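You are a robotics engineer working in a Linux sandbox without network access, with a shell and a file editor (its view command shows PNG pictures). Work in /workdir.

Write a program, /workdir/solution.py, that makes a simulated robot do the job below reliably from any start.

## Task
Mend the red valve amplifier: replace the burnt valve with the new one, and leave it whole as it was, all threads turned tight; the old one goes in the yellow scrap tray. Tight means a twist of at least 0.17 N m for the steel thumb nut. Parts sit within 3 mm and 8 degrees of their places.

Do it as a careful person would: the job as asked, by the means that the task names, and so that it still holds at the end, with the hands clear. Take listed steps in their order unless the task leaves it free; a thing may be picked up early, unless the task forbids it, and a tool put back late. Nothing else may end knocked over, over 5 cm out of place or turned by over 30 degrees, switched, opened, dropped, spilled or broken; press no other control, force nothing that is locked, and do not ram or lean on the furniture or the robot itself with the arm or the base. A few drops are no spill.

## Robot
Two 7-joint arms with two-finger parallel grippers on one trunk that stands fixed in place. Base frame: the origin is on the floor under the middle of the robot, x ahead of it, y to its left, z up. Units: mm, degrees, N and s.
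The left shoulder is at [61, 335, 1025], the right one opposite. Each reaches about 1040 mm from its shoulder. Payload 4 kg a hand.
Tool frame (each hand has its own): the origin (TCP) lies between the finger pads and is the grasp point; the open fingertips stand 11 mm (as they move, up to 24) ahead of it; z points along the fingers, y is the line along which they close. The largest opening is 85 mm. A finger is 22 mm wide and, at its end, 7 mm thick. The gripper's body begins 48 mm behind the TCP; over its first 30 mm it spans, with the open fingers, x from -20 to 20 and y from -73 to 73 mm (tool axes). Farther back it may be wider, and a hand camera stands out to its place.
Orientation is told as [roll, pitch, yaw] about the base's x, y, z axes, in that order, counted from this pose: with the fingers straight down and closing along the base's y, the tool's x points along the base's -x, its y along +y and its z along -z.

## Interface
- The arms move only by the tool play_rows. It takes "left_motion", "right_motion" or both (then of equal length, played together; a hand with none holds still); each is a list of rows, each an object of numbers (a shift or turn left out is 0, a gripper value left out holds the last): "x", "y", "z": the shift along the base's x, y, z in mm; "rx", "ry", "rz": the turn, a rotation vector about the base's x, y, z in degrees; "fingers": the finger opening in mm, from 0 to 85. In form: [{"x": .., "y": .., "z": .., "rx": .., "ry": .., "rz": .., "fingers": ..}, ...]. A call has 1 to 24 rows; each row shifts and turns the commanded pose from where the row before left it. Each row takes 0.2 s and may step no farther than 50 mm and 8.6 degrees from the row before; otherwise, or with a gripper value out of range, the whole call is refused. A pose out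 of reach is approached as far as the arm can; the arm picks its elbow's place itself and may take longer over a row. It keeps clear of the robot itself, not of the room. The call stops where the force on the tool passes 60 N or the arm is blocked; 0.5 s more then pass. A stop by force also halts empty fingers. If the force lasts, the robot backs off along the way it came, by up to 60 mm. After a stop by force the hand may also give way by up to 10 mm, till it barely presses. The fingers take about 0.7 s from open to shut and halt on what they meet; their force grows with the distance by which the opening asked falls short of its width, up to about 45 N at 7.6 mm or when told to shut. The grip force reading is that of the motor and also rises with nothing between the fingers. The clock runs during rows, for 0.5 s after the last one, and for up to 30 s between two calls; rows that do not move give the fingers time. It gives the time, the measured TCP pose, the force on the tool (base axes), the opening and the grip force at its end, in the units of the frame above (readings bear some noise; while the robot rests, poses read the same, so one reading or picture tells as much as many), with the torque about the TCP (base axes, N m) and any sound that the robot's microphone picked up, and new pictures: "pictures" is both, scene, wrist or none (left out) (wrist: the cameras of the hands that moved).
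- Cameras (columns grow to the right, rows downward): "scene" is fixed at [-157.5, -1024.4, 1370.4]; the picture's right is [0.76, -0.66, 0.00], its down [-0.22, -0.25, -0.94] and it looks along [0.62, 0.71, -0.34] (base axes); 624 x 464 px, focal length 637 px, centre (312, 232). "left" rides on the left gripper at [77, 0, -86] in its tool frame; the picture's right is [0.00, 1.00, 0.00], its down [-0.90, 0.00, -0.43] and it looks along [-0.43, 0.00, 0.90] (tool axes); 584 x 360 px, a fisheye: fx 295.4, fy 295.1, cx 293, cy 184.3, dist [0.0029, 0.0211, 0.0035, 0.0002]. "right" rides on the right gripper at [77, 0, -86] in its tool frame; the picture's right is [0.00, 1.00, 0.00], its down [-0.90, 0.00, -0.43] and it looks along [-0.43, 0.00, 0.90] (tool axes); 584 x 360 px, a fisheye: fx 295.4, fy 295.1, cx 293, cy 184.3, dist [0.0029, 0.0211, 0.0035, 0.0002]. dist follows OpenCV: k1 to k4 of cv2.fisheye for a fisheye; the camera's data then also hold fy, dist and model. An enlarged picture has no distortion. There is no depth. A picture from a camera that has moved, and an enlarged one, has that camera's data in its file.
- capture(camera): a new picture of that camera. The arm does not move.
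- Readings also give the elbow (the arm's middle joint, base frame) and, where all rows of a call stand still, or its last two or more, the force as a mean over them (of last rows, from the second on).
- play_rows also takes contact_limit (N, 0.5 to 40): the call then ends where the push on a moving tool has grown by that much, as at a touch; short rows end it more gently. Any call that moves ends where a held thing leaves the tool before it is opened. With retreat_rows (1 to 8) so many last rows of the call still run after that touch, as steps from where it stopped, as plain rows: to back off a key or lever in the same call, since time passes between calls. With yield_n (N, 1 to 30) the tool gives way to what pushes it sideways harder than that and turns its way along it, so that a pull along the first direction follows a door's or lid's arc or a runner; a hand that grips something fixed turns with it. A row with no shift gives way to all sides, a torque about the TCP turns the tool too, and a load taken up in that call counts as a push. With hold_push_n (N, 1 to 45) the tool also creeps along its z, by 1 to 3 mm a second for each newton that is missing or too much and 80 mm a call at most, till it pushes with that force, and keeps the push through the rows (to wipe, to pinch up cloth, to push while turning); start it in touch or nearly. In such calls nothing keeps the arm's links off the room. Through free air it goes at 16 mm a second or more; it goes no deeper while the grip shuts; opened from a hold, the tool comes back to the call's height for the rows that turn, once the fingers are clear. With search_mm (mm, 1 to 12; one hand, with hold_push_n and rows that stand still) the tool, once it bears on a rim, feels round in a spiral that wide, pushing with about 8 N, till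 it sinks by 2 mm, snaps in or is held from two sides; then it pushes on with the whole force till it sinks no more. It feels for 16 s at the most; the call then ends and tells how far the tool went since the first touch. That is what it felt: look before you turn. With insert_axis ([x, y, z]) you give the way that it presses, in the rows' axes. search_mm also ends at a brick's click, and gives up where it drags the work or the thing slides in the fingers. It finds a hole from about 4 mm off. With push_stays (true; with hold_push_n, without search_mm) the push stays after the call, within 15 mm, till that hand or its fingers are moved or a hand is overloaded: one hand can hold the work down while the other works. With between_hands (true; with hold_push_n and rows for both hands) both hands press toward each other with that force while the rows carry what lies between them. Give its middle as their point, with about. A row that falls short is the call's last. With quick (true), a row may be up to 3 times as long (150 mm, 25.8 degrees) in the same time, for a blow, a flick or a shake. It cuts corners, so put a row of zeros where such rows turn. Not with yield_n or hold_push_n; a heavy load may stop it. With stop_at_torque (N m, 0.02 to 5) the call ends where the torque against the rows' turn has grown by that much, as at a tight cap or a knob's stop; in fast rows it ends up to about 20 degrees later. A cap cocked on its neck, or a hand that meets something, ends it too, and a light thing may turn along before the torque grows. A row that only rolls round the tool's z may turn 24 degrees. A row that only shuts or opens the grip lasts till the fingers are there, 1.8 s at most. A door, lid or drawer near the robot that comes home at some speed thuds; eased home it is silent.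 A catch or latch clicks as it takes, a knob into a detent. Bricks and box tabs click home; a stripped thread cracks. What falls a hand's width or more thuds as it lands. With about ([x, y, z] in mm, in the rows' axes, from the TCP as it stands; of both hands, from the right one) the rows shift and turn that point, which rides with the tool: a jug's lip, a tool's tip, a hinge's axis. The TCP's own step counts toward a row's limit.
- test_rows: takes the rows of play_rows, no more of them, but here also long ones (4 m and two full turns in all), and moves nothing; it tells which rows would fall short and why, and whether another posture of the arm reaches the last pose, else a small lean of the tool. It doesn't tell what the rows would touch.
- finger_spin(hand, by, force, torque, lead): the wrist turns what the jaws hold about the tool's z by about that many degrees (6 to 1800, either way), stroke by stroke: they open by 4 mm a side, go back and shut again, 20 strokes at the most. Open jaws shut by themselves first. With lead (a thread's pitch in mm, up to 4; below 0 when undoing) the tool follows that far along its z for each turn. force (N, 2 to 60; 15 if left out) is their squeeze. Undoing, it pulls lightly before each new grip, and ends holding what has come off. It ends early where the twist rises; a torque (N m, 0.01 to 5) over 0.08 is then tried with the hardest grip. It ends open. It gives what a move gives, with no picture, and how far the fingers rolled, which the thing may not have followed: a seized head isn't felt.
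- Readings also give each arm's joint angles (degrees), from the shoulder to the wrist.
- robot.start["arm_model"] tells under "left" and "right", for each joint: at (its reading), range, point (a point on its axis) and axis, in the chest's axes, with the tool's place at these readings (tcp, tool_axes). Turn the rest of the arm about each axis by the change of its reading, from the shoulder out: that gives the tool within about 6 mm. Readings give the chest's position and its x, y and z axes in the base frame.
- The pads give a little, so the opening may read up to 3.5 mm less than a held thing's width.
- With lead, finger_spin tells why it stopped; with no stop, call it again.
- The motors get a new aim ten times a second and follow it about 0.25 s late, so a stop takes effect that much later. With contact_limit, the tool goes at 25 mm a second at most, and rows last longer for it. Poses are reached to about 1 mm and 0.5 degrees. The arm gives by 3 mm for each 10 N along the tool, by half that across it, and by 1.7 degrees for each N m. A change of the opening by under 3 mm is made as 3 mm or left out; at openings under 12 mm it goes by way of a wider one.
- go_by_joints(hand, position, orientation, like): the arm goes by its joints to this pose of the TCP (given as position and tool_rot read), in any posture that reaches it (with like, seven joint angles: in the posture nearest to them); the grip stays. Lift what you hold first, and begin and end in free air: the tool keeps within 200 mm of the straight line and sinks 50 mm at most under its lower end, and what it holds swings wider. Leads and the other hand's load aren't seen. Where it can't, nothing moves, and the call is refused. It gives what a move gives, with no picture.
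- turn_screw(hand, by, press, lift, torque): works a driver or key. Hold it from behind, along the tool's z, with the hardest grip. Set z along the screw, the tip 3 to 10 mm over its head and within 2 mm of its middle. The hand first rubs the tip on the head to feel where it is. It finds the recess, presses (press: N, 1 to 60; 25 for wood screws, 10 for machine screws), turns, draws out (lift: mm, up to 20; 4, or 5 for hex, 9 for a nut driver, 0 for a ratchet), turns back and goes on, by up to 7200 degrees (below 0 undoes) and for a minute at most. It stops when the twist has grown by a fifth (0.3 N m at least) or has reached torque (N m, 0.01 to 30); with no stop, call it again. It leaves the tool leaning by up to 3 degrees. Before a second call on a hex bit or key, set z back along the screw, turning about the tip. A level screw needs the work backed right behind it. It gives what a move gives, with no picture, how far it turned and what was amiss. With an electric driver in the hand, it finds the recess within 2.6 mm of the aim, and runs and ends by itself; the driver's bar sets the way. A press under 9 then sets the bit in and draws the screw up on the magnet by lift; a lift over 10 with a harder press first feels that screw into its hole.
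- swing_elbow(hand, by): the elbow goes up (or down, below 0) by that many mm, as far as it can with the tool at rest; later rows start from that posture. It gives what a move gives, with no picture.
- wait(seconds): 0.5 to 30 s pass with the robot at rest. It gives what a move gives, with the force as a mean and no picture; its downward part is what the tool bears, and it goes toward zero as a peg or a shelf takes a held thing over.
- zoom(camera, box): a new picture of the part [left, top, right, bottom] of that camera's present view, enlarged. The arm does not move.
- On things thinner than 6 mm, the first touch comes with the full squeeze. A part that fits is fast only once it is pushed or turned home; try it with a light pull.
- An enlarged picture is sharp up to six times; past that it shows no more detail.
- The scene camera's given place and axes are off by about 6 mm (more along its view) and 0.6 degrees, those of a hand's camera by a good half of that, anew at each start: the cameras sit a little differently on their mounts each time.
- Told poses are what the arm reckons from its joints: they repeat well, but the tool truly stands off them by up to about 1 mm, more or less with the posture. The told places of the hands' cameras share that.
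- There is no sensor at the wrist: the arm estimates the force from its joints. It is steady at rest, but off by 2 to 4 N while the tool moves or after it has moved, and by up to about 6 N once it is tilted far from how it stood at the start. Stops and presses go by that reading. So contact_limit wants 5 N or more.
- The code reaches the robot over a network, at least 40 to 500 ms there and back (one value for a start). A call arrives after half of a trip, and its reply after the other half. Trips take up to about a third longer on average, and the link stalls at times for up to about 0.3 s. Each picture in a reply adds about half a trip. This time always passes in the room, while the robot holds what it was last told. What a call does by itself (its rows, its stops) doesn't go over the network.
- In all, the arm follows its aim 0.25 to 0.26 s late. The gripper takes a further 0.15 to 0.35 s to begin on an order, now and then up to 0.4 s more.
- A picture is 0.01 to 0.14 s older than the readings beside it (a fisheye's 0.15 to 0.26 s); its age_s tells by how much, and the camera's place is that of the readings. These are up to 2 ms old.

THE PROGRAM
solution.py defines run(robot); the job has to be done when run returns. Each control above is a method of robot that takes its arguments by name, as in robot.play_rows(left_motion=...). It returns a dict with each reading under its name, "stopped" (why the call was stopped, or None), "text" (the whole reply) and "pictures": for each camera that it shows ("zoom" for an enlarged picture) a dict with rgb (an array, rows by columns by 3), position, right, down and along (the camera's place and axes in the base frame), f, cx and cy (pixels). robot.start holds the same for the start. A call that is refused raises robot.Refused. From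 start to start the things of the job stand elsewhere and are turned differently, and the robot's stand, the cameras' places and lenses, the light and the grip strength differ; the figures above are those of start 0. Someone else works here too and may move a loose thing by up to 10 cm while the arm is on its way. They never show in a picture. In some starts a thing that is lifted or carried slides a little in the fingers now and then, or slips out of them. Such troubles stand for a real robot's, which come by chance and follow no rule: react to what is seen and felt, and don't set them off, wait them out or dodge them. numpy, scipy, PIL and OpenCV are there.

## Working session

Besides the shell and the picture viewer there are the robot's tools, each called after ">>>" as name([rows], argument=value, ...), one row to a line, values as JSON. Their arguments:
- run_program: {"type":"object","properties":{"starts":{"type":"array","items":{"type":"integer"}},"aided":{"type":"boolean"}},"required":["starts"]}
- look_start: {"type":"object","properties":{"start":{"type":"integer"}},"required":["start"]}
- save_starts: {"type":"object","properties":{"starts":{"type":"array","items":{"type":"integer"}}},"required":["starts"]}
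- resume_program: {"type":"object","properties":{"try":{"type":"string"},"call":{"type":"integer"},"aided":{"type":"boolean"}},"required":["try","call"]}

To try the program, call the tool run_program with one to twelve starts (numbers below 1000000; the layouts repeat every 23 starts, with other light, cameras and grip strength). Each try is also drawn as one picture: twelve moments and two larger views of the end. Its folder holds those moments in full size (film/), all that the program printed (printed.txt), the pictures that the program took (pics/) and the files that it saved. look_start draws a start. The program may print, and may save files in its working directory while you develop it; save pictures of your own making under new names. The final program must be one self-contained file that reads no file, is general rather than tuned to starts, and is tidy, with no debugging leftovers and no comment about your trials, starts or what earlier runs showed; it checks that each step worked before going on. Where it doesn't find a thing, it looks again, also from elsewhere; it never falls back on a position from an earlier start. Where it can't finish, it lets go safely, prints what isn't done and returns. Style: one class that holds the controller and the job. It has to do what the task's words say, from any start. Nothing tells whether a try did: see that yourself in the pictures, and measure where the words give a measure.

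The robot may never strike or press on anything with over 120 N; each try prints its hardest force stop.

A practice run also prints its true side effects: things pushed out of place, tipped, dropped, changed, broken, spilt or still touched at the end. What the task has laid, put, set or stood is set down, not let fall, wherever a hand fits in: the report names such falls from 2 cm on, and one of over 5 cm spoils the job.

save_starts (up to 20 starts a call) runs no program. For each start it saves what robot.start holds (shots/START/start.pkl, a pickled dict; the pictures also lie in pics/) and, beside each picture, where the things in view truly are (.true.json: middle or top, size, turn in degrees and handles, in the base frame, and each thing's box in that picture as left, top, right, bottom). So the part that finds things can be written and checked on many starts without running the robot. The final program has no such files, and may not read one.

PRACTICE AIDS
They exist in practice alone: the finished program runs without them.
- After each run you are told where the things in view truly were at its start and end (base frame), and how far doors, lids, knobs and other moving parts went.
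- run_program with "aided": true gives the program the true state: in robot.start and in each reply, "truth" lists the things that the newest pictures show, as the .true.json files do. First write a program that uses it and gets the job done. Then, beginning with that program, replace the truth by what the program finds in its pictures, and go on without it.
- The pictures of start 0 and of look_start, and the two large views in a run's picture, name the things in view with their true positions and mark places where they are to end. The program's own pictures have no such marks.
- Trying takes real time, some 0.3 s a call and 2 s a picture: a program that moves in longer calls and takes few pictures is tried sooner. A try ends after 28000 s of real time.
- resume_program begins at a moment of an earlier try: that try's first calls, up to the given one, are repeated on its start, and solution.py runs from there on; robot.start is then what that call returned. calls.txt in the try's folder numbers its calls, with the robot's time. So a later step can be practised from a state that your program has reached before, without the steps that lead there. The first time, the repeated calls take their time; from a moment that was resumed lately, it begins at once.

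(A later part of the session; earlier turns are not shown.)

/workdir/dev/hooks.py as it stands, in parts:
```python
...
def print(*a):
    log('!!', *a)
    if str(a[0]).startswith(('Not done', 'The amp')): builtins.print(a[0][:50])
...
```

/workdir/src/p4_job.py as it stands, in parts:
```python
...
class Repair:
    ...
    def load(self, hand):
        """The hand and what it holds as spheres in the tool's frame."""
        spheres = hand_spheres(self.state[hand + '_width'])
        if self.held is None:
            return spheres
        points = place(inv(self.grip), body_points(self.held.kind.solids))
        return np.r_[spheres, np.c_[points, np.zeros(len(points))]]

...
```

View /workdir/runs/035_start202/film.png

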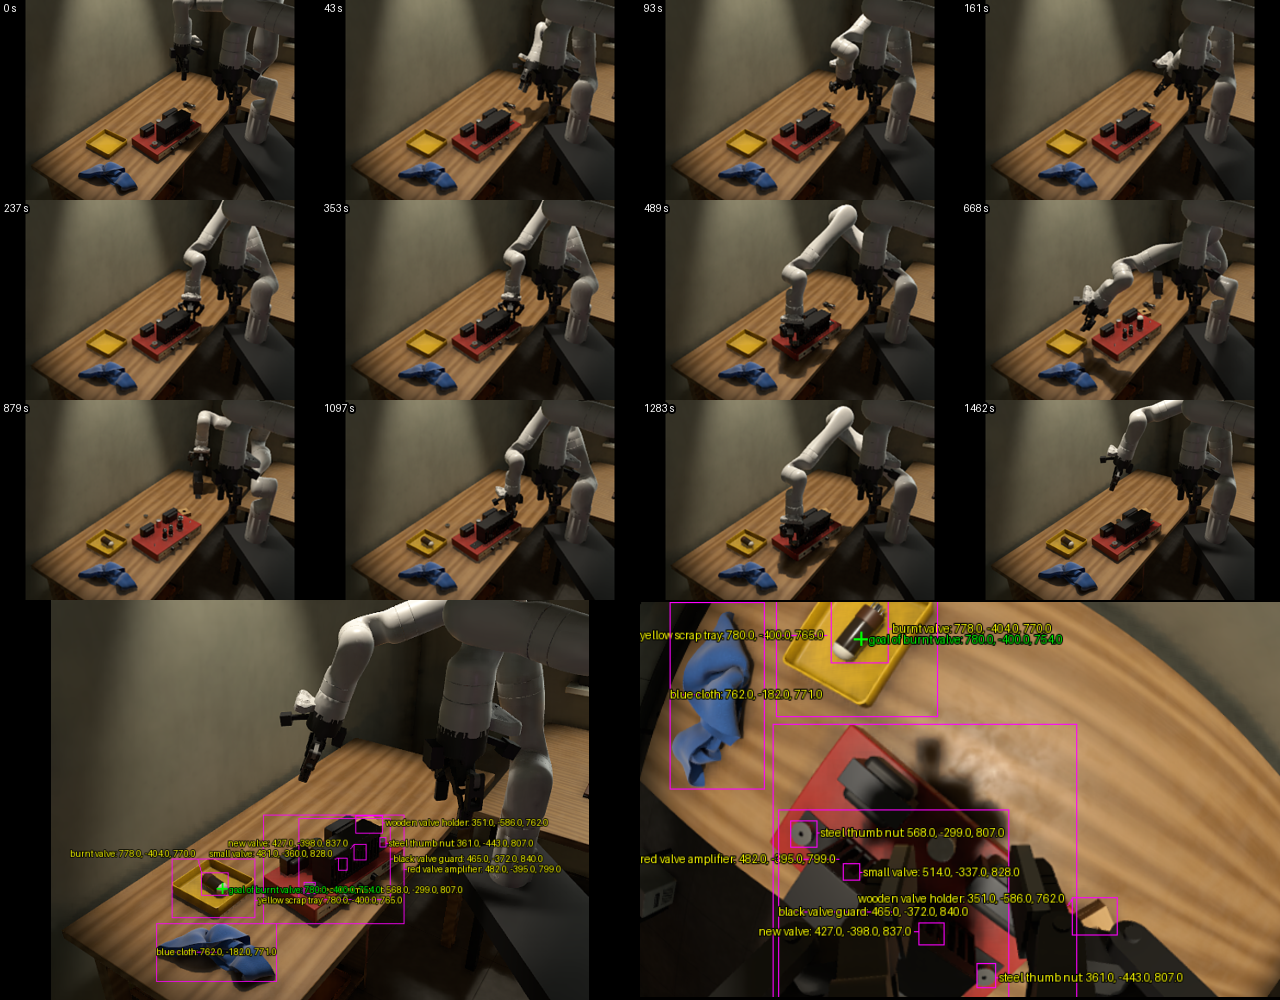

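```bash
cd /workdir && grep -n -B4 -A1 'did not get there' runs/035_start202/log.txt | cut -c1-210 | head -90
```

```text
47-== park ['guard'] t 588.9 cpu 16 wall 708
48-    jump refused [ 670.  -529.6 1040.1] [ 425.7 -285.6 1040.2] [-24.  55. -33.  23.  28. 105.  71.]
49-    jump [-24.  55. -33.  23.  28. 105.  71.] [-52.  21. -49.  97.  24.  51. -20.]
50-    jump refused [ 543.1 -467.7 1020. ] [ 425.7 -285.6 1040.2] [-52.  21. -49.  97.  24.  51. -20.]
51:!! the right hand did not get there: None
52-    jump refused [ 543.4 -467.4 1070.4] [ 425.7 -285.6 1040.2] [-53.  19. -50.  90.  20.  59. -16.]
53-    jump [-53.  19. -50.  90.  20.  59. -16.] [-52.  21. -49.  97.  24.  51. -20.]
54-    jump refused [ 543.4 -467.2 1020.2] [ 425.7 -285.6 1040.2] [-52.  21. -49.  97.  24.  51. -20.]
55:!! the right hand did not get there: None
56-  spot amplifier r25 right views [31, 32] True [0.93] at [ 481.6 -395.6  798.7] err [-0.4 -0.6 -0.3] yaw -144.9/-145.0 tilt 0.0/0 cpu 0.1
--
68-  spot scrap tray r25 right views [35, 36] True [0.74] at [ 781.1 -400.4  766. ] err [ 1.1 -0.4  1. ] yaw 43.9/-136.0 tilt 0.0/0 cpu 0.1
69-    jump refused [ 683.8 -444.8 1040.5] [ 394.9 -309.3 1040.2] [-29.  29. -11.  80. -25.  49.  28.]
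70-    jump [-29.  29. -11.  80. -25.  49.  28.] [-52.  22. -49.  97.  24.  51. -20.]
71-    jump refused [ 543.6 -467.3 1020. ] [ 394.9 -309.3 1040.2] [-52.  22. -49.  97.  24.  51. -20.]
72:!! the right hand did not get there: None
73-  spot scrap tray r25 right views [37, 38] True [0.75] at [ 781.  -400.5  766. ] err [ 1.  -0.5  1. ] yaw 43.9/-136.0 tilt 0.0/0 cpu 0.1
74-    jump refused [ 682.7 -445.9 1040.7] [ 394.9 -309.3 1040.2] [-57.  46. -70.  78.  33.  50. -12.]
75-    jump [-57.  46. -70.  78.  33.  50. -12.] [-52.  22. -50.  97.  24.  51. -20.]
76-    jump refused [ 543.3 -467.1 1020.2] [ 394.9 -309.3 1040.2] [-52.  22. -50.  97.  24.  51. -20.]
77:!! the right hand did not get there: None
78-  spot scrap tray r25 right views [39, 40] True [0.8] at [ 780.1 -401.4  765.9] err [ 0.1 -1.4  0.9] yaw 43.9/-136.0 tilt 0.0/0 cpu 0.1
--
94-== fit_valve [] t 759.9 cpu 20 wall 859
95-    jump refused [ 703.7 -436.9 1040.3] [ 394.5 -309.  1040.2] [-48.  41. -54.  75.  16.  47.  -2.]
96-    jump [-48.  41. -54.  75.  16.  47.  -2.] [-52.  21. -49.  97.  24.  50. -20.]
97-    jump refused [ 542.8 -467.6 1020.8] [ 394.5 -309.  1040.2] [-52.  21. -49.  97.  24.  50. -20.]
98:!! the right hand did not get there: None
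99-    jump refused [ 543.6 -467.1 1070.7] [ 394.5 -309.  1040.2] [-53.  19. -51.  90.  21.  59. -16.]
100-    jump [-53.  19. -51.  90.  21.  59. -16.] [-51.  21. -48.  97.  24.  50. -19.]
101-    jump refused [ 543.7 -466.8 1019.9] [ 394.5 -309.  1040.2] [-51.  21. -48.  97.  24.  50. -19.]
102:!! the right hand did not get there: None
103-    jump refused [ 543.2 -466.9 1070.3] [ 394.5 -309.  1040.2] [-54.  19. -51.  90.  21.  59. -17.]
104-    jump [-54.  19. -51.  90.  21.  59. -17.] [-52.  21. -48.  97.  24.  50. -20.]
105-    jump refused [ 543.5 -467.6 1019.9] [ 394.5 -309.  1040.2] [-52.  21. -48.  97.  24.  50. -20.]
106:!! the right hand did not get there: None
107-    jump refused [ 543.1 -467.2 1070. ] [ 394.5 -309.  1040.2] [-53.  19. -50.  90.  20.  58. -16.]
108-    jump [-53.  19. -50.  90.  20.  58. -16.] [-52.  21. -49.  97.  24.  50. -20.]
109-    jump refused [ 544.  -467.6 1020. ] [ 394.5 -309.  1040.2] [-52.  21. -49.  97.  24.  50. -20.]
110:!! the right hand did not get there: None
111-    jump refused [ 543.4 -466.9 1070.3] [ 394.5 -309.  1040.2] [-53.  19. -50.  90.  20.  59. -16.]
112-    jump [-53.  19. -50.  90.  20.  59. -16.] [-51.  21. -48.  97.  24.  50. -19.]
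113-    jump refused [ 544.  -467.3 1020.1] [ 394.5 -309.  1040.2] [-51.  21. -48.  97.  24.  50. -19.]
114:!! the right hand did not get there: None
115-  spot amplifier r25 right views [50, 51] True [0.97] at [ 481.4 -395.4  798.7] err [-0.6 -0.4 -0.3] yaw -144.9/-145.0 tilt 0.0/0 cpu 0.1
```

```bash
cd /workdir && ls runs/035_start202 | head -20; python - <<'EOF'
import pickle,glob,numpy as np
for n in sorted(int(p.split('/')[1]) for p in glob.glob('shots/*/start.pkl')):
    s=pickle.load(open(f'shots/{n}/start.pkl','rb'))
    if n%23 in (10,18,0,1,2): print(n,s['left_position'],s['right_position'],s['left_elbow'])
EOF
cat runs/035_start202/pics/000_left.json 2>/dev/null | head -c 400; grep -n -i 'refus\|short' runs/035_start202/calls.txt | head
```

```text
calls.txt
film
film.png
log.txt
pics
printed.txt
solution.py
state0.pkl
state1.pkl
state2.pkl
state3.pkl
state4.pkl
state5.pkl
state6.pkl
state7.pkl
state8.pkl
state9.pkl
v
0 [445.5, 114.5, 1081.4] [412.3, -204.1, 1105.9] [204.0, 312.9, 1420.0]
1 [476.6, 261.0, 1081.2] [422.7, -180.7, 1074.5] [210.1, 426.9, 1405.9]
2 [408.9, 210.3, 1097.3] [424.8, -175.3, 1122.5] [131.0, 353.1, 1439.1]
10 [460.0, -1.2, 1147.1] [450.1, -469.2, 1118.8] [232.1, 204.0, 1387.9]
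18 [370.8, -66.4, 1146.0] [357.1, -545.5, 1062.1] [201.1, 192.9, 1397.1]
23 [445.6, 112.6, 1118.5] [384.5, -252.5, 1117.9] [196.0, 304.0, 1422.2]
24 [423.1, 180.3, 1087.3] [439.7, -135.2, 1115.0] [155.9, 340.9, 1435.0]
25 [429.3, 165.2, 1065.7] [423.6, -179.2, 1089.9] [169.1, 332.0, 1431.2]
33 [371.2, -60.3, 1162.6] [387.1, -591.7, 1112.5] [202.1, 193.1, 1397.0]
41 [459.5, -18.8, 1169.6] [426.0, -479.9, 1152.2] [238.0, 180.0, 1375.1]
{"position": [292.9, -67.2, 1216.4], "right": [-0.002, 1.0, -0.0008], "down": [0.9019, 0.0021, 0.4319], "along": [0.4319, 0.0001, -0.9019], "f": 295.4, "cx": 293.0, "cy": 184.3, "fy": 295.1, "dist": [0.0029, 0.0211, 0.0035, 0.0002], "model": "fisheye", "age_s": 0.221}
```

```bash
cd /workdir && cat build.sh && wc -l src/* && ls runs | tail -20
```

```text
#!/bin/bash
# build.sh            -> final ; build.sh dev [LAST] [RESUME]
cd /workdir
cat src/p0_head.py src/p1_geometry.py src/p2_parts.py src/p3_vision.py src/p4_job.py > solution.py
if [ "$1" = dev ]; then cat dev/hooks.py >> solution.py; echo "LAST = ${2:-None}" >> solution.py; if [ -n "$3" ]; then echo "RESUME = '/workdir/runs/$3.pkl'" >> solution.py; else echo "RESUME = None" >> solution.py; fi; [ -f dev/extra.py ] && cat dev/extra.py >> solution.py; fi
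python -m py_compile solution.py && wc -l solution.py
   27 src/p0_head.py
  107 src/p1_geometry.py
   79 src/p2_parts.py
  297 src/p3_vision.py
  874 src/p4_job.py
 1384 total
034_start185
034_start186
034_start188
034_start189
034_start190
034_start193
034_start76
034_start85
035_start164
035_start186
035_start194
035_start195
035_start196
035_start197
035_start198
035_start199
035_start200
035_start201
035_start202
035_start203
```

```bash
cd /workdir && cat src/p0_head* src/p1_geometry* src/p2_parts*
```

```text
"""Mends the valve amplifier.

The thumb nuts and the guard come off and are parked on the table, the burnt valve is laid in the
scrap tray, the new one is pushed into the socket, and guard and nuts go back on. Things are found
by laying the edges of their shapes onto the pictures of the hands' cameras. Units: mm, degrees, N.
"""
from collections import namedtuple
from types import SimpleNamespace

import cv2
import numpy as np
from numpy.linalg import inv, norm
from scipy import ndimage
from scipy.spatial.transform import Rotation

HANDS = ('right', 'left')
DOWN = np.diag([-1., 1., -1.])
ROW_KEYS = ('x', 'y', 'z', 'rx', 'ry', 'rz')
ROW_TURN = 7.5
UPPER_ARM, FOREARM, WRIST, STRETCH = 421, 314.5, 309.5, 728
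JOINT_SIGNS = {'left': (-1, 1, 1, 1, 1, 1, 1), 'right': (1, 1, -1, 1, -1, 1, -1)}
MOUNT_DOUBT = (4, 4, 7, .4, .4, .4)
MOUNT_GUESSES = (0, -9, 9)
POSE_DOUBT = (.5, .5, .5, .1, .1, .1)
SEEN, AGREED, SURE = .5, .65, .68
NEARBY, ROUND_ABOUT = 25, 130

# ---------------------------------------------------------------- geometry
# A pose is a 4 x 4 matrix; the helpers also take stacks of poses.

def frame(rotation=np.eye(3), position=(0, 0, 0)):
    rotation, position = np.asarray(rotation, float), np.asarray(position, float)
    pose = np.zeros(np.broadcast_shapes(rotation.shape[:-2], position.shape[:-1]) + (4, 4))
    pose[..., :3, :3], pose[..., :3, 3], pose[..., 3, 3] = rotation, position, 1
    return pose


def shift(x=0, y=0, z=0):
    return frame(position=np.stack(np.broadcast_arrays(x, y, z), -1))


def turn(axis, degrees):
    """A turn about 'x', 'y' or 'z'."""
    angle = np.radians(degrees)
    pose = frame(position=np.zeros(np.shape(angle) + (3,)))
    i, j = {'x': (1, 2), 'y': (2, 0), 'z': (0, 1)}[axis]
    pose[..., i, i] = pose[..., j, j] = np.cos(angle)
    pose[..., j, i], pose[..., i, j] = np.sin(angle), -np.sin(angle)
    return pose


def nudge(six):
    """A small motion: three shifts in mm and a rotation vector in degrees."""
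    return frame(Rotation.from_rotvec(six[3:], degrees=True).as_matrix(), six[:3])


def place(pose, points):
    return np.asarray(points, float) @ np.swapaxes(pose[..., :3, :3], -1, -2) + (
        pose[..., :3, 3] if pose.ndim == 2 else pose[..., None, :3, 3])


def where(pose):
    return pose[..., :3, 3]


def between(a, b):
    """The shift and the rotation vector, in base axes, that lead from a to b."""
    rotation = Rotation.from_matrix(b[:3, :3] @ a[:3, :3].T)
    return np.r_[where(b) - where(a), rotation.as_rotvec(degrees=True)]


def heading(vector):
    return np.degrees(np.arctan2(vector[..., 1], vector[..., 0]))


def tilt(pose):
    """How far the z axis of a pose is from upright."""
    return np.degrees(np.arccos(np.clip(pose[..., 2, 2], -1, 1)))


def wrapped(degrees):
    return (degrees + 180) % 360 - 180


def pointing(azimuth, lean, roll):
    """The tool leaning out of straight down toward an azimuth; roll 180 has the camera on top."""
    return turn('z', azimuth) @ turn('y', -np.asarray(lean)) @ frame(DOWN) @ turn('z', roll)


def combinations(*ranges):
    return [values.ravel() for values in np.meshgrid(*ranges, indexing='ij')]


def sweep(a, b, step, extra_roll=0):
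    """Poses from a to b: the tool's z swings the shortest way while the tool rolls about it."""
    swing = Rotation.align_vectors([b[:3, 2]], [a[:3, 2]])[0]
    rest = (swing.as_matrix() @ a[:3, :3]).T @ b[:3, :3]
    roll = heading(rest[:, 0])
    roll -= 360 * extra_roll * (1 if roll > 0 else -1)
    angle = np.hypot(np.degrees(swing.magnitude()), roll)
    count = int(np.ceil(max(norm(where(b) - where(a)) / step, angle / ROW_TURN, 1)))
    part = np.arange(1, count + 1) / count
    rotation = Rotation.from_rotvec(np.outer(part, swing.as_rotvec())).as_matrix() @ a[:3, :3]
    return frame(rotation, where(a) + np.outer(part, where(b) - where(a))) @ turn('z', part * roll)


def as_rows(start, poses):
    steps = [between(a, b) for a, b in zip([start, *poses[:-1]], poses)]
    return [dict(zip(ROW_KEYS, map(float, step))) for step in steps]


def posture(hand, shoulder, poses, swivel):
    """Joint angles for tool poses, with the elbow swung outward from the top by swivel degrees.

    Also gives the line from the shoulder to the wrist."""
    side = 1 if hand == 'left' else -1
    span = where(poses) - WRIST * poses[..., :3, 2] - shoulder
    stretch = norm(span, axis=-1, keepdims=True)
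    along = span / stretch
    outward = np.cross([0, 0, 1], along)
    outward /= norm(outward, axis=-1, keepdims=True)
    upward = np.cross(along, outward)
    ahead = np.clip((UPPER_ARM ** 2 - FOREARM ** 2 + stretch ** 2) / (2 * stretch), -UPPER_ARM, UPPER_ARM - 1)
    swivel = np.radians(swivel)
    upper = ahead * along + np.sqrt(UPPER_ARM ** 2 - ahead ** 2) * (
        np.cos(swivel) * upward + side * np.sin(swivel) * outward)
    link, angles = frame(), []
    for direction in upper, span - upper, poses[..., :3, 2]:
        local = np.einsum('...ji,...j->...i', link[..., :3, :3], direction)
        bend = np.degrees(np.arctan2(norm(local[..., :2], axis=-1), local[..., 2]))
        link = link @ turn('z', heading(local)) @ turn('y', bend)
        angles += [heading(local), bend]
    angles.append(heading(np.einsum('...ji,...j->...i', link[..., :3, :3], poses[..., :3, 0])) + 180)
    return wrapped(np.stack(angles, -1) * JOINT_SIGNS[hand]), span


# ---------------------------------------------------------------- the parts
# A solid stands upright in its thing's frame. It has a middle, half widths, and a rounding of its
# corners and of its top; it shows the edges of its top, foot and sides that 'tfs' names.
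Solid = namedtuple('Solid', 'x y a b foot top shows corner dome', defaults=('', 0, 0))
# A kind of thing has stances in which it may be found on a level surface, each with the height at
# which its outline then lies, rests in which it may be put down, grips (tool poses in its frame),
# and spins that leave it the same.
Kind = namedtuple('Kind', 'solids middle size stances rests grips spins width lift', defaults=(None,) * 5)
# An aim names the poses to which a thing may go, the hands and grips that may take it there, and each goal's worth.
Aim = namedtuple('Aim', 'goals hands grips worth', defaults=(0,))


def cylinder(x, y, radius, foot, top, shows='', dome=0):
    return Solid(x, y, radius, radius, foot, top, shows, radius, dome)


def moved(solids, pose):
    x, y, z = where(pose)
    return [part._replace(x=part.x + x, y=part.y + y, foot=part.foot + z, top=part.top + z) for part in solids]


def headings(step, span=360):
    return turn('z', np.arange(0, span, step))


def lying(radius, balance, step):
    return shift(z=radius) @ headings(step) @ turn('y', 90) @ shift(z=-balance)


def upended(height, step):
    return shift(z=height) @ headings(step) @ turn('x', 180)


def grips(heights, depth, leans, azimuths=(0,)):
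    """Tool poses that have a point of the thing's axis between the pads, depth ahead of the tool's origin."""
    height, lean, azimuth, roll = combinations(heights, leans, azimuths, (0, 180))
    return shift(z=height) @ pointing(azimuth, lean, roll) @ shift(z=-depth)


TABLE_HEIGHT, CHASSIS_HEIGHT, TRAY_FLOOR = 750, 46, 4
STUD_X, STUD_HEIGHT, FLANGE = 126, 14, 3
SOCKET, IN_HOLDER = shift(46, 0, 1.5), shift(z=14)
ON_STUD = np.concatenate([shift(z=z) @ headings(20) @ turn('y', 35) for z in (4, 7, 10)])
THREAD, STROKE, TIGHT = 5, 68, .25

CHASSIS = Solid(0, 35.6, 159, 84.1, -CHASSIS_HEIGHT, -2, 't')
AMPLIFIER = Kind(
    [CHASSIS, Solid(-10, -54, 95, 9, -36, -10), cylinder(-8, 88, 12, 0, 52),
     Solid(75, 90.3, 43.4, 12.5, 0, 50.8, 't'), Solid(75, 90, 33, 23, 0, 44),
     Solid(-85, 90.3, 35.3, 12.5, 0, 42.9, 't'), Solid(-85, 90, 27, 23, 0, 37),
     cylinder(-STUD_X, 0, 2.5, 0, STUD_HEIGHT), cylinder(STUD_X, 0, 2.5, 0, STUD_HEIGHT),
     cylinder(-20, 0, 11.5, 0, 62), cylinder(-60, 0, 11.5, 0, 62),
     cylinder(46, 0, 17, 0, 11.6, 't'), cylinder(46, 0, 9.5, 0, 11.6, 't')],
    (0, 35, 0), 200, [(shift(z=CHASSIS_HEIGHT) @ headings(4), CHASSIS_HEIGHT)])
GUARD = Kind(
    [Solid(0, 0, 87.5, 27.6, 0, 86.5, 'ts'), Solid(0, 0, 141.8, 18.2, 0, 1.2, 't')],
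    (0, 0, 50), 145, [(headings(5, 180), 88)], headings(15),
    grips([66], 4, range(-45, 46, 15)), headings(360), 56, 100)
NUT = Kind(
    [cylinder(0, 0, 12.5, 6, 15.8, 'tfs'), cylinder(0, 0, 6.5, 0, 6, 'f'), cylinder(0, 0, 2.8, 0, 15.8, 'tf')],
    (0, 0, 8), 20, [(headings(360), 16), (shift(z=5) @ headings(15) @ turn('y', 50), 15),
                    (lying(12, 11, 6), 12), (upended(16, 360), 10)],
    np.r_[headings(30), lying(13, 11, 30), upended(16, 30)],
    np.r_[grips([8], 18, [0]), grips([11], 19, (30, 45, 60, 90)), grips([1.5], 15, [120]), grips([0], 13, [135]),
          grips([11], 20.5, [180])], headings(15), 24, 50)
VALVE = Kind(
    [cylinder(0, 0, 15.8, 11.6, 28.6, 'tfs'), cylinder(0, 0, 14.9, 28.6, 79.8, 'ts', 14.9),
     cylinder(0, 0, 8.9, 0, 11.6, 's')],
    (0, 0, 39.5), 45, [(lying(15.5, 39.5, 6), 15.5), (headings(360), 28)], lying(15.5, 39.5, 18),
    grips((45, 52), 16, range(0, 91, 15)), headings(15), 30, 60)
HOLDER = Kind(
    [Solid(0, 0, 27.6, 27.6, 0, 24, 't')],
    (0, 0, 20), 45, [(headings(8, 90), 25)], None, grips([18], 12, (-20, 0, 20), (0, 90)), headings(360), 55, 40)
TRAY = Kind(
    [Solid(0, 0, 62, 72, 0, TRAY_FLOOR)] + [Solid(x, 0, 1.3, 66, 0, 30, 't') for x in (-61.2, 61.2)]
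    + [Solid(0, y, 56, 1.3, 0, 30, 't') for y in (-71.2, 71.2)],
    (0, 0, 20), 100, [(headings(5, 180), 30)])
```

```bash
cd /workdir && cat src/p3_vision.py
```

```text
# ---------------------------------------------------------------- shapes

def distance(solids, points):
    """The signed distance from points to the nearest of the solids, all in one frame."""
    nearest = np.full(points.shape[:-1], np.inf, np.float32)
    x, y, z = np.moveaxis(points.astype(np.float32), -1, 0)
    for part in solids:
        across, along = abs(x - part.x) - (part.a - part.corner), abs(y - part.y) - (part.b - part.corner)
        wall = np.hypot(across.clip(0), along.clip(0)) + np.maximum(across, along).clip(None, 0)
        wall = wall - part.corner + part.dome
        end = np.maximum(part.foot - z, z - part.top + part.dome)
        gap = np.hypot(wall.clip(0), end.clip(0)) + np.maximum(wall, end).clip(None, 0) - part.dome
        nearest = np.minimum(nearest, gap)
    return nearest


def edges(part, eye):
    """The rims and the outline of a solid as seen from an eye, as pairs of end points."""
    arc = np.linspace(0, 90, 8 if part.corner else 1) + np.arange(0, 360, 90)[:, None]
    signs = np.array([[1, 1], [-1, 1], [-1, -1], [1, -1]])[:, None]
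    ring = signs * [part.a - part.corner, part.b - part.corner] + [part.x, part.y]
    ring = (ring + part.corner * np.stack([np.cos(np.radians(arc)), np.sin(np.radians(arc))], -1)).reshape(-1, 2)
    ring = ring[norm(np.roll(ring, -1, 0) - ring, axis=1) > .01]
    side = np.roll(ring, -1, 0) - ring
    facing = ((eye[:2] - ring) * side[:, ::-1] * [1, -1]).sum(1) > 0
    upright = (facing != np.roll(facing, 1)) | (part.corner == 0)
    foot, top = (np.c_[ring, np.full(len(ring), z)] for z in (part.foot, part.top - part.dome))
    loops = [foot, top]
    if part.dome:
        centre = np.array([part.x, part.y, part.top - part.dome])
        near = part.dome / norm(eye - centre)
        toward = Rotation.align_vectors([eye - centre], [[0, 0, 1]])[0]
        circle = turn('z', np.arange(0, 360, 12))[:, :3, 0] * np.sqrt(1 - near ** 2) + [0, 0, near]
        loops[1] = centre + part.dome * toward.apply(circle)
    lines = {'t': np.stack([loops[1], np.roll(loops[1], -1, 0)], 1),
             'f': np.stack([loops[0], np.roll(loops[0], -1, 0)], 1),
             's': np.stack([foot[upright], top[upright]], 1)}
    return np.concatenate([lines[kind] for kind in part.shows])


def samples(solids, eye, count):
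    """Points along the edges of each solid that the solids do not hide, and the edges' directions."""
    found = []
    for lines in filter(len, (edges(part, eye) for part in solids if part.shows)):
        length = norm(lines[:, 1] - lines[:, 0], axis=1)
        ends = np.cumsum(length)
        marks = np.arange(.5, ends[-1], np.clip(ends[-1] / count, 1, norm(eye) / 50))
        index = np.searchsorted(ends, marks)
        directions = (lines[index, 1] - lines[index, 0]) / length[index, None]
        found.append(np.c_[lines[index, 1] - directions * (ends[index] - marks)[:, None], directions])
    points, directions = np.hsplit(np.concatenate(found), 2)
    shown = ~hidden(solids, points, eye) & (distance(solids, points) > -.3)
    return points[shown], directions[shown]


def hidden(solids, points, eye):
    rays = eye - points
    rays /= norm(rays, axis=1, keepdims=True)
    steps = np.r_[1, 2, 3.5, 5:30:3, 32:130:7]
    return (distance(solids, points[:, None] + rays[:, None] * steps[:, None]) < -.35).any(1)


def body_points(solids):
    """Points that fill the solids."""
    found = []
    for part in solids:
        limits = (part.x - part.a, part.x + part.a), (part.y - part.b, part.y + part.b), (part.foot, part.top)
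        points = np.transpose(combinations(*(np.linspace(a, b, int((b - a) / 22) + 3) for a, b in limits)))
        found.append(points[distance([part], points) < .1])
    return np.concatenate(found)


def hand_spheres(width):
    """The gripper with its camera and the wrist as spheres in the tool frame: x, y, z, radius."""
    half, tip = width / 2, fingertip(width)
    side = [(x, half + 3.75, tip - back, 3.75) for x in (-7.5, 0, 7.5) for back in (3.5, 10, 17)]
    side += [(x, half + y, tip, 0) for x in (-11, 11) for y in (.5, 7)]
    side += [(x, half + y, tip - back, r) for x in (-5, 5) for y, back, r in ((7, 26, 7), (9, 38, 9))]
    side += [(x, y, z, 12) for x in (-7, 7) for y, z in
             ((half + 20, tip - 52), (half / 2 + 38, -48), (55, -68), (25, -48), (35, -68))]
    side += [(60, 30, -150, 26)]
    middle = [(0, 0, -68, 20), (0, 0, -100, 42), (0, 0, -130, 46), (0, 0, -160, 52), (0, 0, -200, 50),
              (0, 0, -250, 55), (0, 0, -WRIST, 62), (82, 0, -96, 26), (60, 0, -150, 26), (55, 0, -118, 18),
              (-42, 0, -92, 16), (-42, 0, -115, 16)]
    return np.concatenate([side, np.multiply(side, [1, -1, 1, 1]), middle])


def fingertip(width):
    """How far the fingertips stand ahead of the tool's origin."""
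    return np.sqrt(57.5 ** 2 - (width / 2 - 5.5) ** 2) - 33


# ---------------------------------------------------------------- pictures

def pixels(lens, points):
    """Where points, given in the camera's frame, show in its picture."""
    x, y, z = np.moveaxis(points, -1, 0)
    if lens.get('dist') is None:
        scale = 1 / np.maximum(z, 1)
    else:
        off_axis = np.hypot(x, y) + 1e-6
        angle = np.arctan2(off_axis, z)
        scale = angle * np.polyval([*lens['dist'][::-1], 1], angle ** 2) / off_axis
    return np.stack([lens['cx'] + lens['f'] * x * scale, lens['cy'] + lens.get('fy', lens['f']) * y * scale], -1)


def lookup(image, uv):
    """The image's values at any array of pixel places; 0 outside of it."""
    flat = uv.reshape(-1, 2).astype(np.float32) - .5
    grid = np.resize(flat, (len(flat) // 2048 + 1, 2048, 2))
    values = cv2.remap(image, grid, None, cv2.INTER_LINEAR)
    return values.reshape(-1, image.shape[2])[:len(flat)].reshape(uv.shape[:-1] + image.shape[2:])


def inside(view, uv, border):
    return ((uv > border) & (uv < np.array(view.image.shape[1::-1]) - border)).all(-1)


def edge_field(image):
    """The direction of the edges as a double angle, about 1 long on clear ones."""
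    smooth = np.log(cv2.GaussianBlur(image, (0, 0), 1.2) + 12)
    gx, gy = (cv2.Sobel(smooth, -1, *order) / 8 for order in ((1, 0), (0, 1)))
    field = np.dstack([(gx ** 2 - gy ** 2).sum(2), 2 * (gx * gy).sum(2)])
    return field / (norm(field, axis=2, keepdims=True) + .04 ** 2)


def edge_offsets(image, uv, normals, reach):
    """How far along its normal each point lies from the likeliest edge, and how clear that edge is."""
    span = int(np.clip(reach * 1.5, 3, 60))
    steps = np.arange(-span - 2., span + 3)
    lines = uv[:, None] + steps[:, None] * normals[:, None]
    left, right = (lookup(image, lines + side * normals[:, None, ::-1] * [1, -1]) for side in (-1.2, 1.2))
    profile = (left + right) / 2
    slope = norm(profile[:, 2:] - profile[:, :-2], axis=2) / 2
    askew = norm(left - right, axis=2)[:, 2:-2] / 2.4
    before, peak, after = slope[:, :-2], slope[:, 1:-1], slope[:, 2:]
    contrast = (peak - 1.5 * askew).clip(0) / (norm(profile[:, 2:-2], axis=2) + 40)
    clear = contrast ** 2 / (contrast ** 2 + .015 ** 2) * (peak >= before) * (peak > after)
    offsets = steps[2:-2] + (after - before) / np.maximum(4 * peak - 2 * before - 2 * after, 1e-3) * (clear > 0)
    best = np.argmax(clear * contrast ** .25 * np.exp(-(offsets / reach) ** 2), 1)
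    return offsets[np.arange(len(uv)), best], clear[np.arange(len(uv)), best]


def camera_pose(picture):
    return frame(np.c_[picture['right'], picture['down'], picture['along']], picture['position'])


def as_view(picture, mount, spheres):
    """A picture made ready for measuring, with a mask of what the robot's own spheres leave free."""
    pose = camera_pose(picture) @ mount
    free = np.ones(picture['rgb'].shape[:2] + (1,), np.float32)
    centres = place(inv(pose), spheres[:, :3])
    for centre, radius in zip(centres, spheres[:, 3] + 3):
        if centre[2] > radius + 15:
            toward = Rotation.align_vectors([centre], [[0, 0, 1]])[0]
            rim = centre + toward.apply(turn('z', np.arange(0, 360, 30))[:, :3, 0]) * radius
            cv2.fillConvexPoly(free, pixels(picture, rim).clip(-5000, 5000).astype(np.int32), 0)
    return SimpleNamespace(lens=picture, pose=pose, free=free, fields={}, image=picture['rgb'].astype(np.float32))


def remounted(view, mount):
    return SimpleNamespace(**{**vars(view), 'pose': view.pose @ mount})


def image_of(view, points):
    return pixels(view.lens, place(inv(view.pose), points))


def sight(view, solids, pose, others):
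    """A view with the edge points of solids that it shows and the edges' directions, in the base frame."""
    eye = where(view.pose)
    points, directions = samples(solids, place(inv(pose), eye), 100)
    points, directions = place(pose, points), directions @ pose[:3, :3].T
    uv = image_of(view, points)
    crosswise = norm(np.cross(points - eye, directions), axis=1) > .3 * norm(points - eye, axis=1)
    shown = inside(view, uv, 8) & (lookup(view.free, uv)[:, 0] > .9) & crosswise
    for other in others:
        local = inv(other.pose)
        shown &= ~hidden(other.kind.solids, place(local, points), place(local, eye))
    return view, points[shown], directions[shown]


def normals_in_picture(tangents):
    return tangents[..., ::-1] * [1, -1] / (norm(tangents, axis=-1, keepdims=True) + 1e-9)


def agreement(view, uv, normals, blur):
    """How well the picture's edges run across the normals, for each row of pixel places."""
    if blur not in view.fields:
        view.fields[blur] = cv2.GaussianBlur(edge_field(view.image) * view.free, (0, 0), blur)
    x, y = normals.T
    return lookup(view.fields[blur], uv).reshape(len(uv), -1) @ np.c_[x * x - y * y, 2 * x * y].ravel()


def align(sights, about, doubt, search, mount_doubt):
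    """Lay edge points onto the edges in their pictures, from up to search mm off.

    The points move together, about a frame and by about the doubt of each of its six freedoms; each
    view may move a little, and all of them with their camera on its mount. Gives the points' motion,
    the camera's motion, and for each view the share of its points that then lie on an edge."""
    doubts = np.array([doubt, mount_doubt] + [POSE_DOUBT] * len(sights), float)
    guess = np.zeros(doubts.shape)

    def project(view, points, values):
        return pixels(view.lens, place(inv(view.pose @ nudge(values[6:])) @ about @ nudge(values[:6]) @ inv(about), points))

    for stage, reach in enumerate([search, 3, 3, 2, 1.5, 1, 1]):
        table = []
        for number, (view, points, directions) in enumerate(sights):
            shares = np.zeros((2, len(doubts)))
            shares[0, 0] = shares[1, 1] = shares[1, 2 + number] = 1
            values = (shares @ (guess * doubts)).ravel()
            uv = project(view, points, values)
            normals = normals_in_picture(project(view, points + directions, values) - uv)
            scale = view.lens['f'] / norm(where(about) - where(view.pose))
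            window = max(scale * (reach if stage else 3), 1.5)
            if stage:
                offsets, clear = edge_offsets(view.image, uv, normals, window)
            else:
                blur = max(1, round(scale))
                shifts = np.transpose(combinations(*[np.arange(-reach * scale, reach * scale, blur)] * 2))
                best = np.argmax(agreement(view, uv + shifts[:, None], normals, blur))
                offsets, clear = normals @ shifts[best], np.ones(len(uv))
            slopes = [((project(view, points, values + .01 * unit) - uv) * normals).sum(1) / .01 for unit in np.eye(12)]
            slopes = np.einsum('kin,kp,pi->npi', np.reshape(slopes, (2, 6, -1)), shares, doubts)
            table.append(np.c_[slopes.reshape(len(uv), -1) / window, offsets / window, clear, 0 * clear + number])
        table = np.concatenate(table)
        slopes, (offsets, clear, number) = table[:, :-3], table[:, -3:].T
        step = np.zeros(guess.size)
        for width in (1, .7, .5, .35, .25) if stage else (10,):
            weighted = slopes.T * clear / (1 + ((offsets - slopes @ step) / width) ** 2) ** 2
            step = np.linalg.solve(weighted @ slopes + np.eye(guess.size), weighted @ offsets - guess.ravel())
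        guess += step.reshape(-1, 6)
    motions = list(map(nudge, guess * doubts))
    hits = clear * (abs(offsets - slopes @ step) < .7)
    support = [hits[number == k].mean() for k in range(len(sights))]
    return about @ motions[0] @ inv(about), motions[1], np.array(support)


def chart(centre, radius, height, cell):
    """A square grid of points on a level plane."""
    steps = np.arange(-radius, radius + cell, cell)
    return np.dstack(np.broadcast_arrays(centre[0] + steps, centre[1] + steps[:, None], height))


def from_above(view, grid):
    """A view redrawn on a grid, and where it shows that grid."""
    uv = image_of(view, grid)
    return lookup(view.image, uv), lookup(view.free, uv)[..., 0] * inside(view, uv, 5)


def tints(view, grid):
    """For a grid: where a view shows it, its brightness, and the logarithms of red to green and green to blue."""
    picture, shown = from_above(view, grid)
    red, green, blue = np.moveaxis(np.log(picture + 5), 2, 0)
    return shown > .9, picture.max(2), red - green, green - blue


def table_top(bare, seen):
    """The largest patch of a mask, less what juts out over its long straight edges, such as glare on the floor."""
    labels, _ = ndimage.label(ndimage.binary_opening(ndimage.median_filter(bare, 3), iterations=2))
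    top = labels == np.bincount(labels[labels > 0]).argmax()
    filled = ndimage.binary_fill_holes(top)
    rim = filled & ndimage.binary_dilation(ndimage.binary_erosion(seen, iterations=2) & ~filled, iterations=2)
    rows, columns = np.indices(top.shape)
    while (lines := cv2.HoughLines(rim.astype(np.uint8), 2, np.pi / 720, 110)) is not None:
        offset, angle = lines[0, 0]
        across = columns * np.cos(angle) + rows * np.sin(angle) - offset
        rim &= abs(across) > 6
        for beyond in across > 2, across < -2:
            if (filled & beyond).sum() < filled.sum() / 7:
                top &= ~beyond
    return top


def seek(kind, stances, height, views, centre, radius):
    """The poses near a centre at which a kind's outline at some height fits the views best."""
    cell, half = max(kind.size / 35, 1), min(kind.size, 35) + 5
    grid = chart(centre, radius + half * cell, height, cell)
    pictures, shown = zip(*(from_above(view, grid) for view in views))
    field = sum(edge_field(picture) * part[..., None] for picture, part in zip(pictures, shown))
    field = cv2.GaussianBlur(field / np.maximum(sum(shown), 1)[..., None], (0, 0), 1)
    scores = []
    for stance in stances:
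        points, directions = samples(kind.solids, place(inv(stance), [0, 0, 5000]), 300)
        points, (x, y, _) = place(stance, points), stance[:3, :3] @ directions.T
        level = abs(points[:, 2] - height) < 10
        template = np.zeros((2 * half + 1, 2 * half + 1, 2), np.float32)
        columns, rows = np.round(points[level, :2] / cell + half).astype(int).T
        template[rows, columns] = np.c_[y * y - x * x, -2 * x * y][level]
        scores.append(cv2.matchTemplate(field, template, cv2.TM_CCORR) / (norm(template, axis=2).sum() + 1))
    scores = np.array(scores)
    peaks = np.argwhere(scores == ndimage.maximum_filter(scores, (5, 9, 9), mode='wrap'))
    peaks = peaks[np.argsort(-scores[tuple(peaks.T)])[:40]]
    return [shift(*grid[row + half, column + half, :2]) @ stances[k] for k, row, column in peaks]
```

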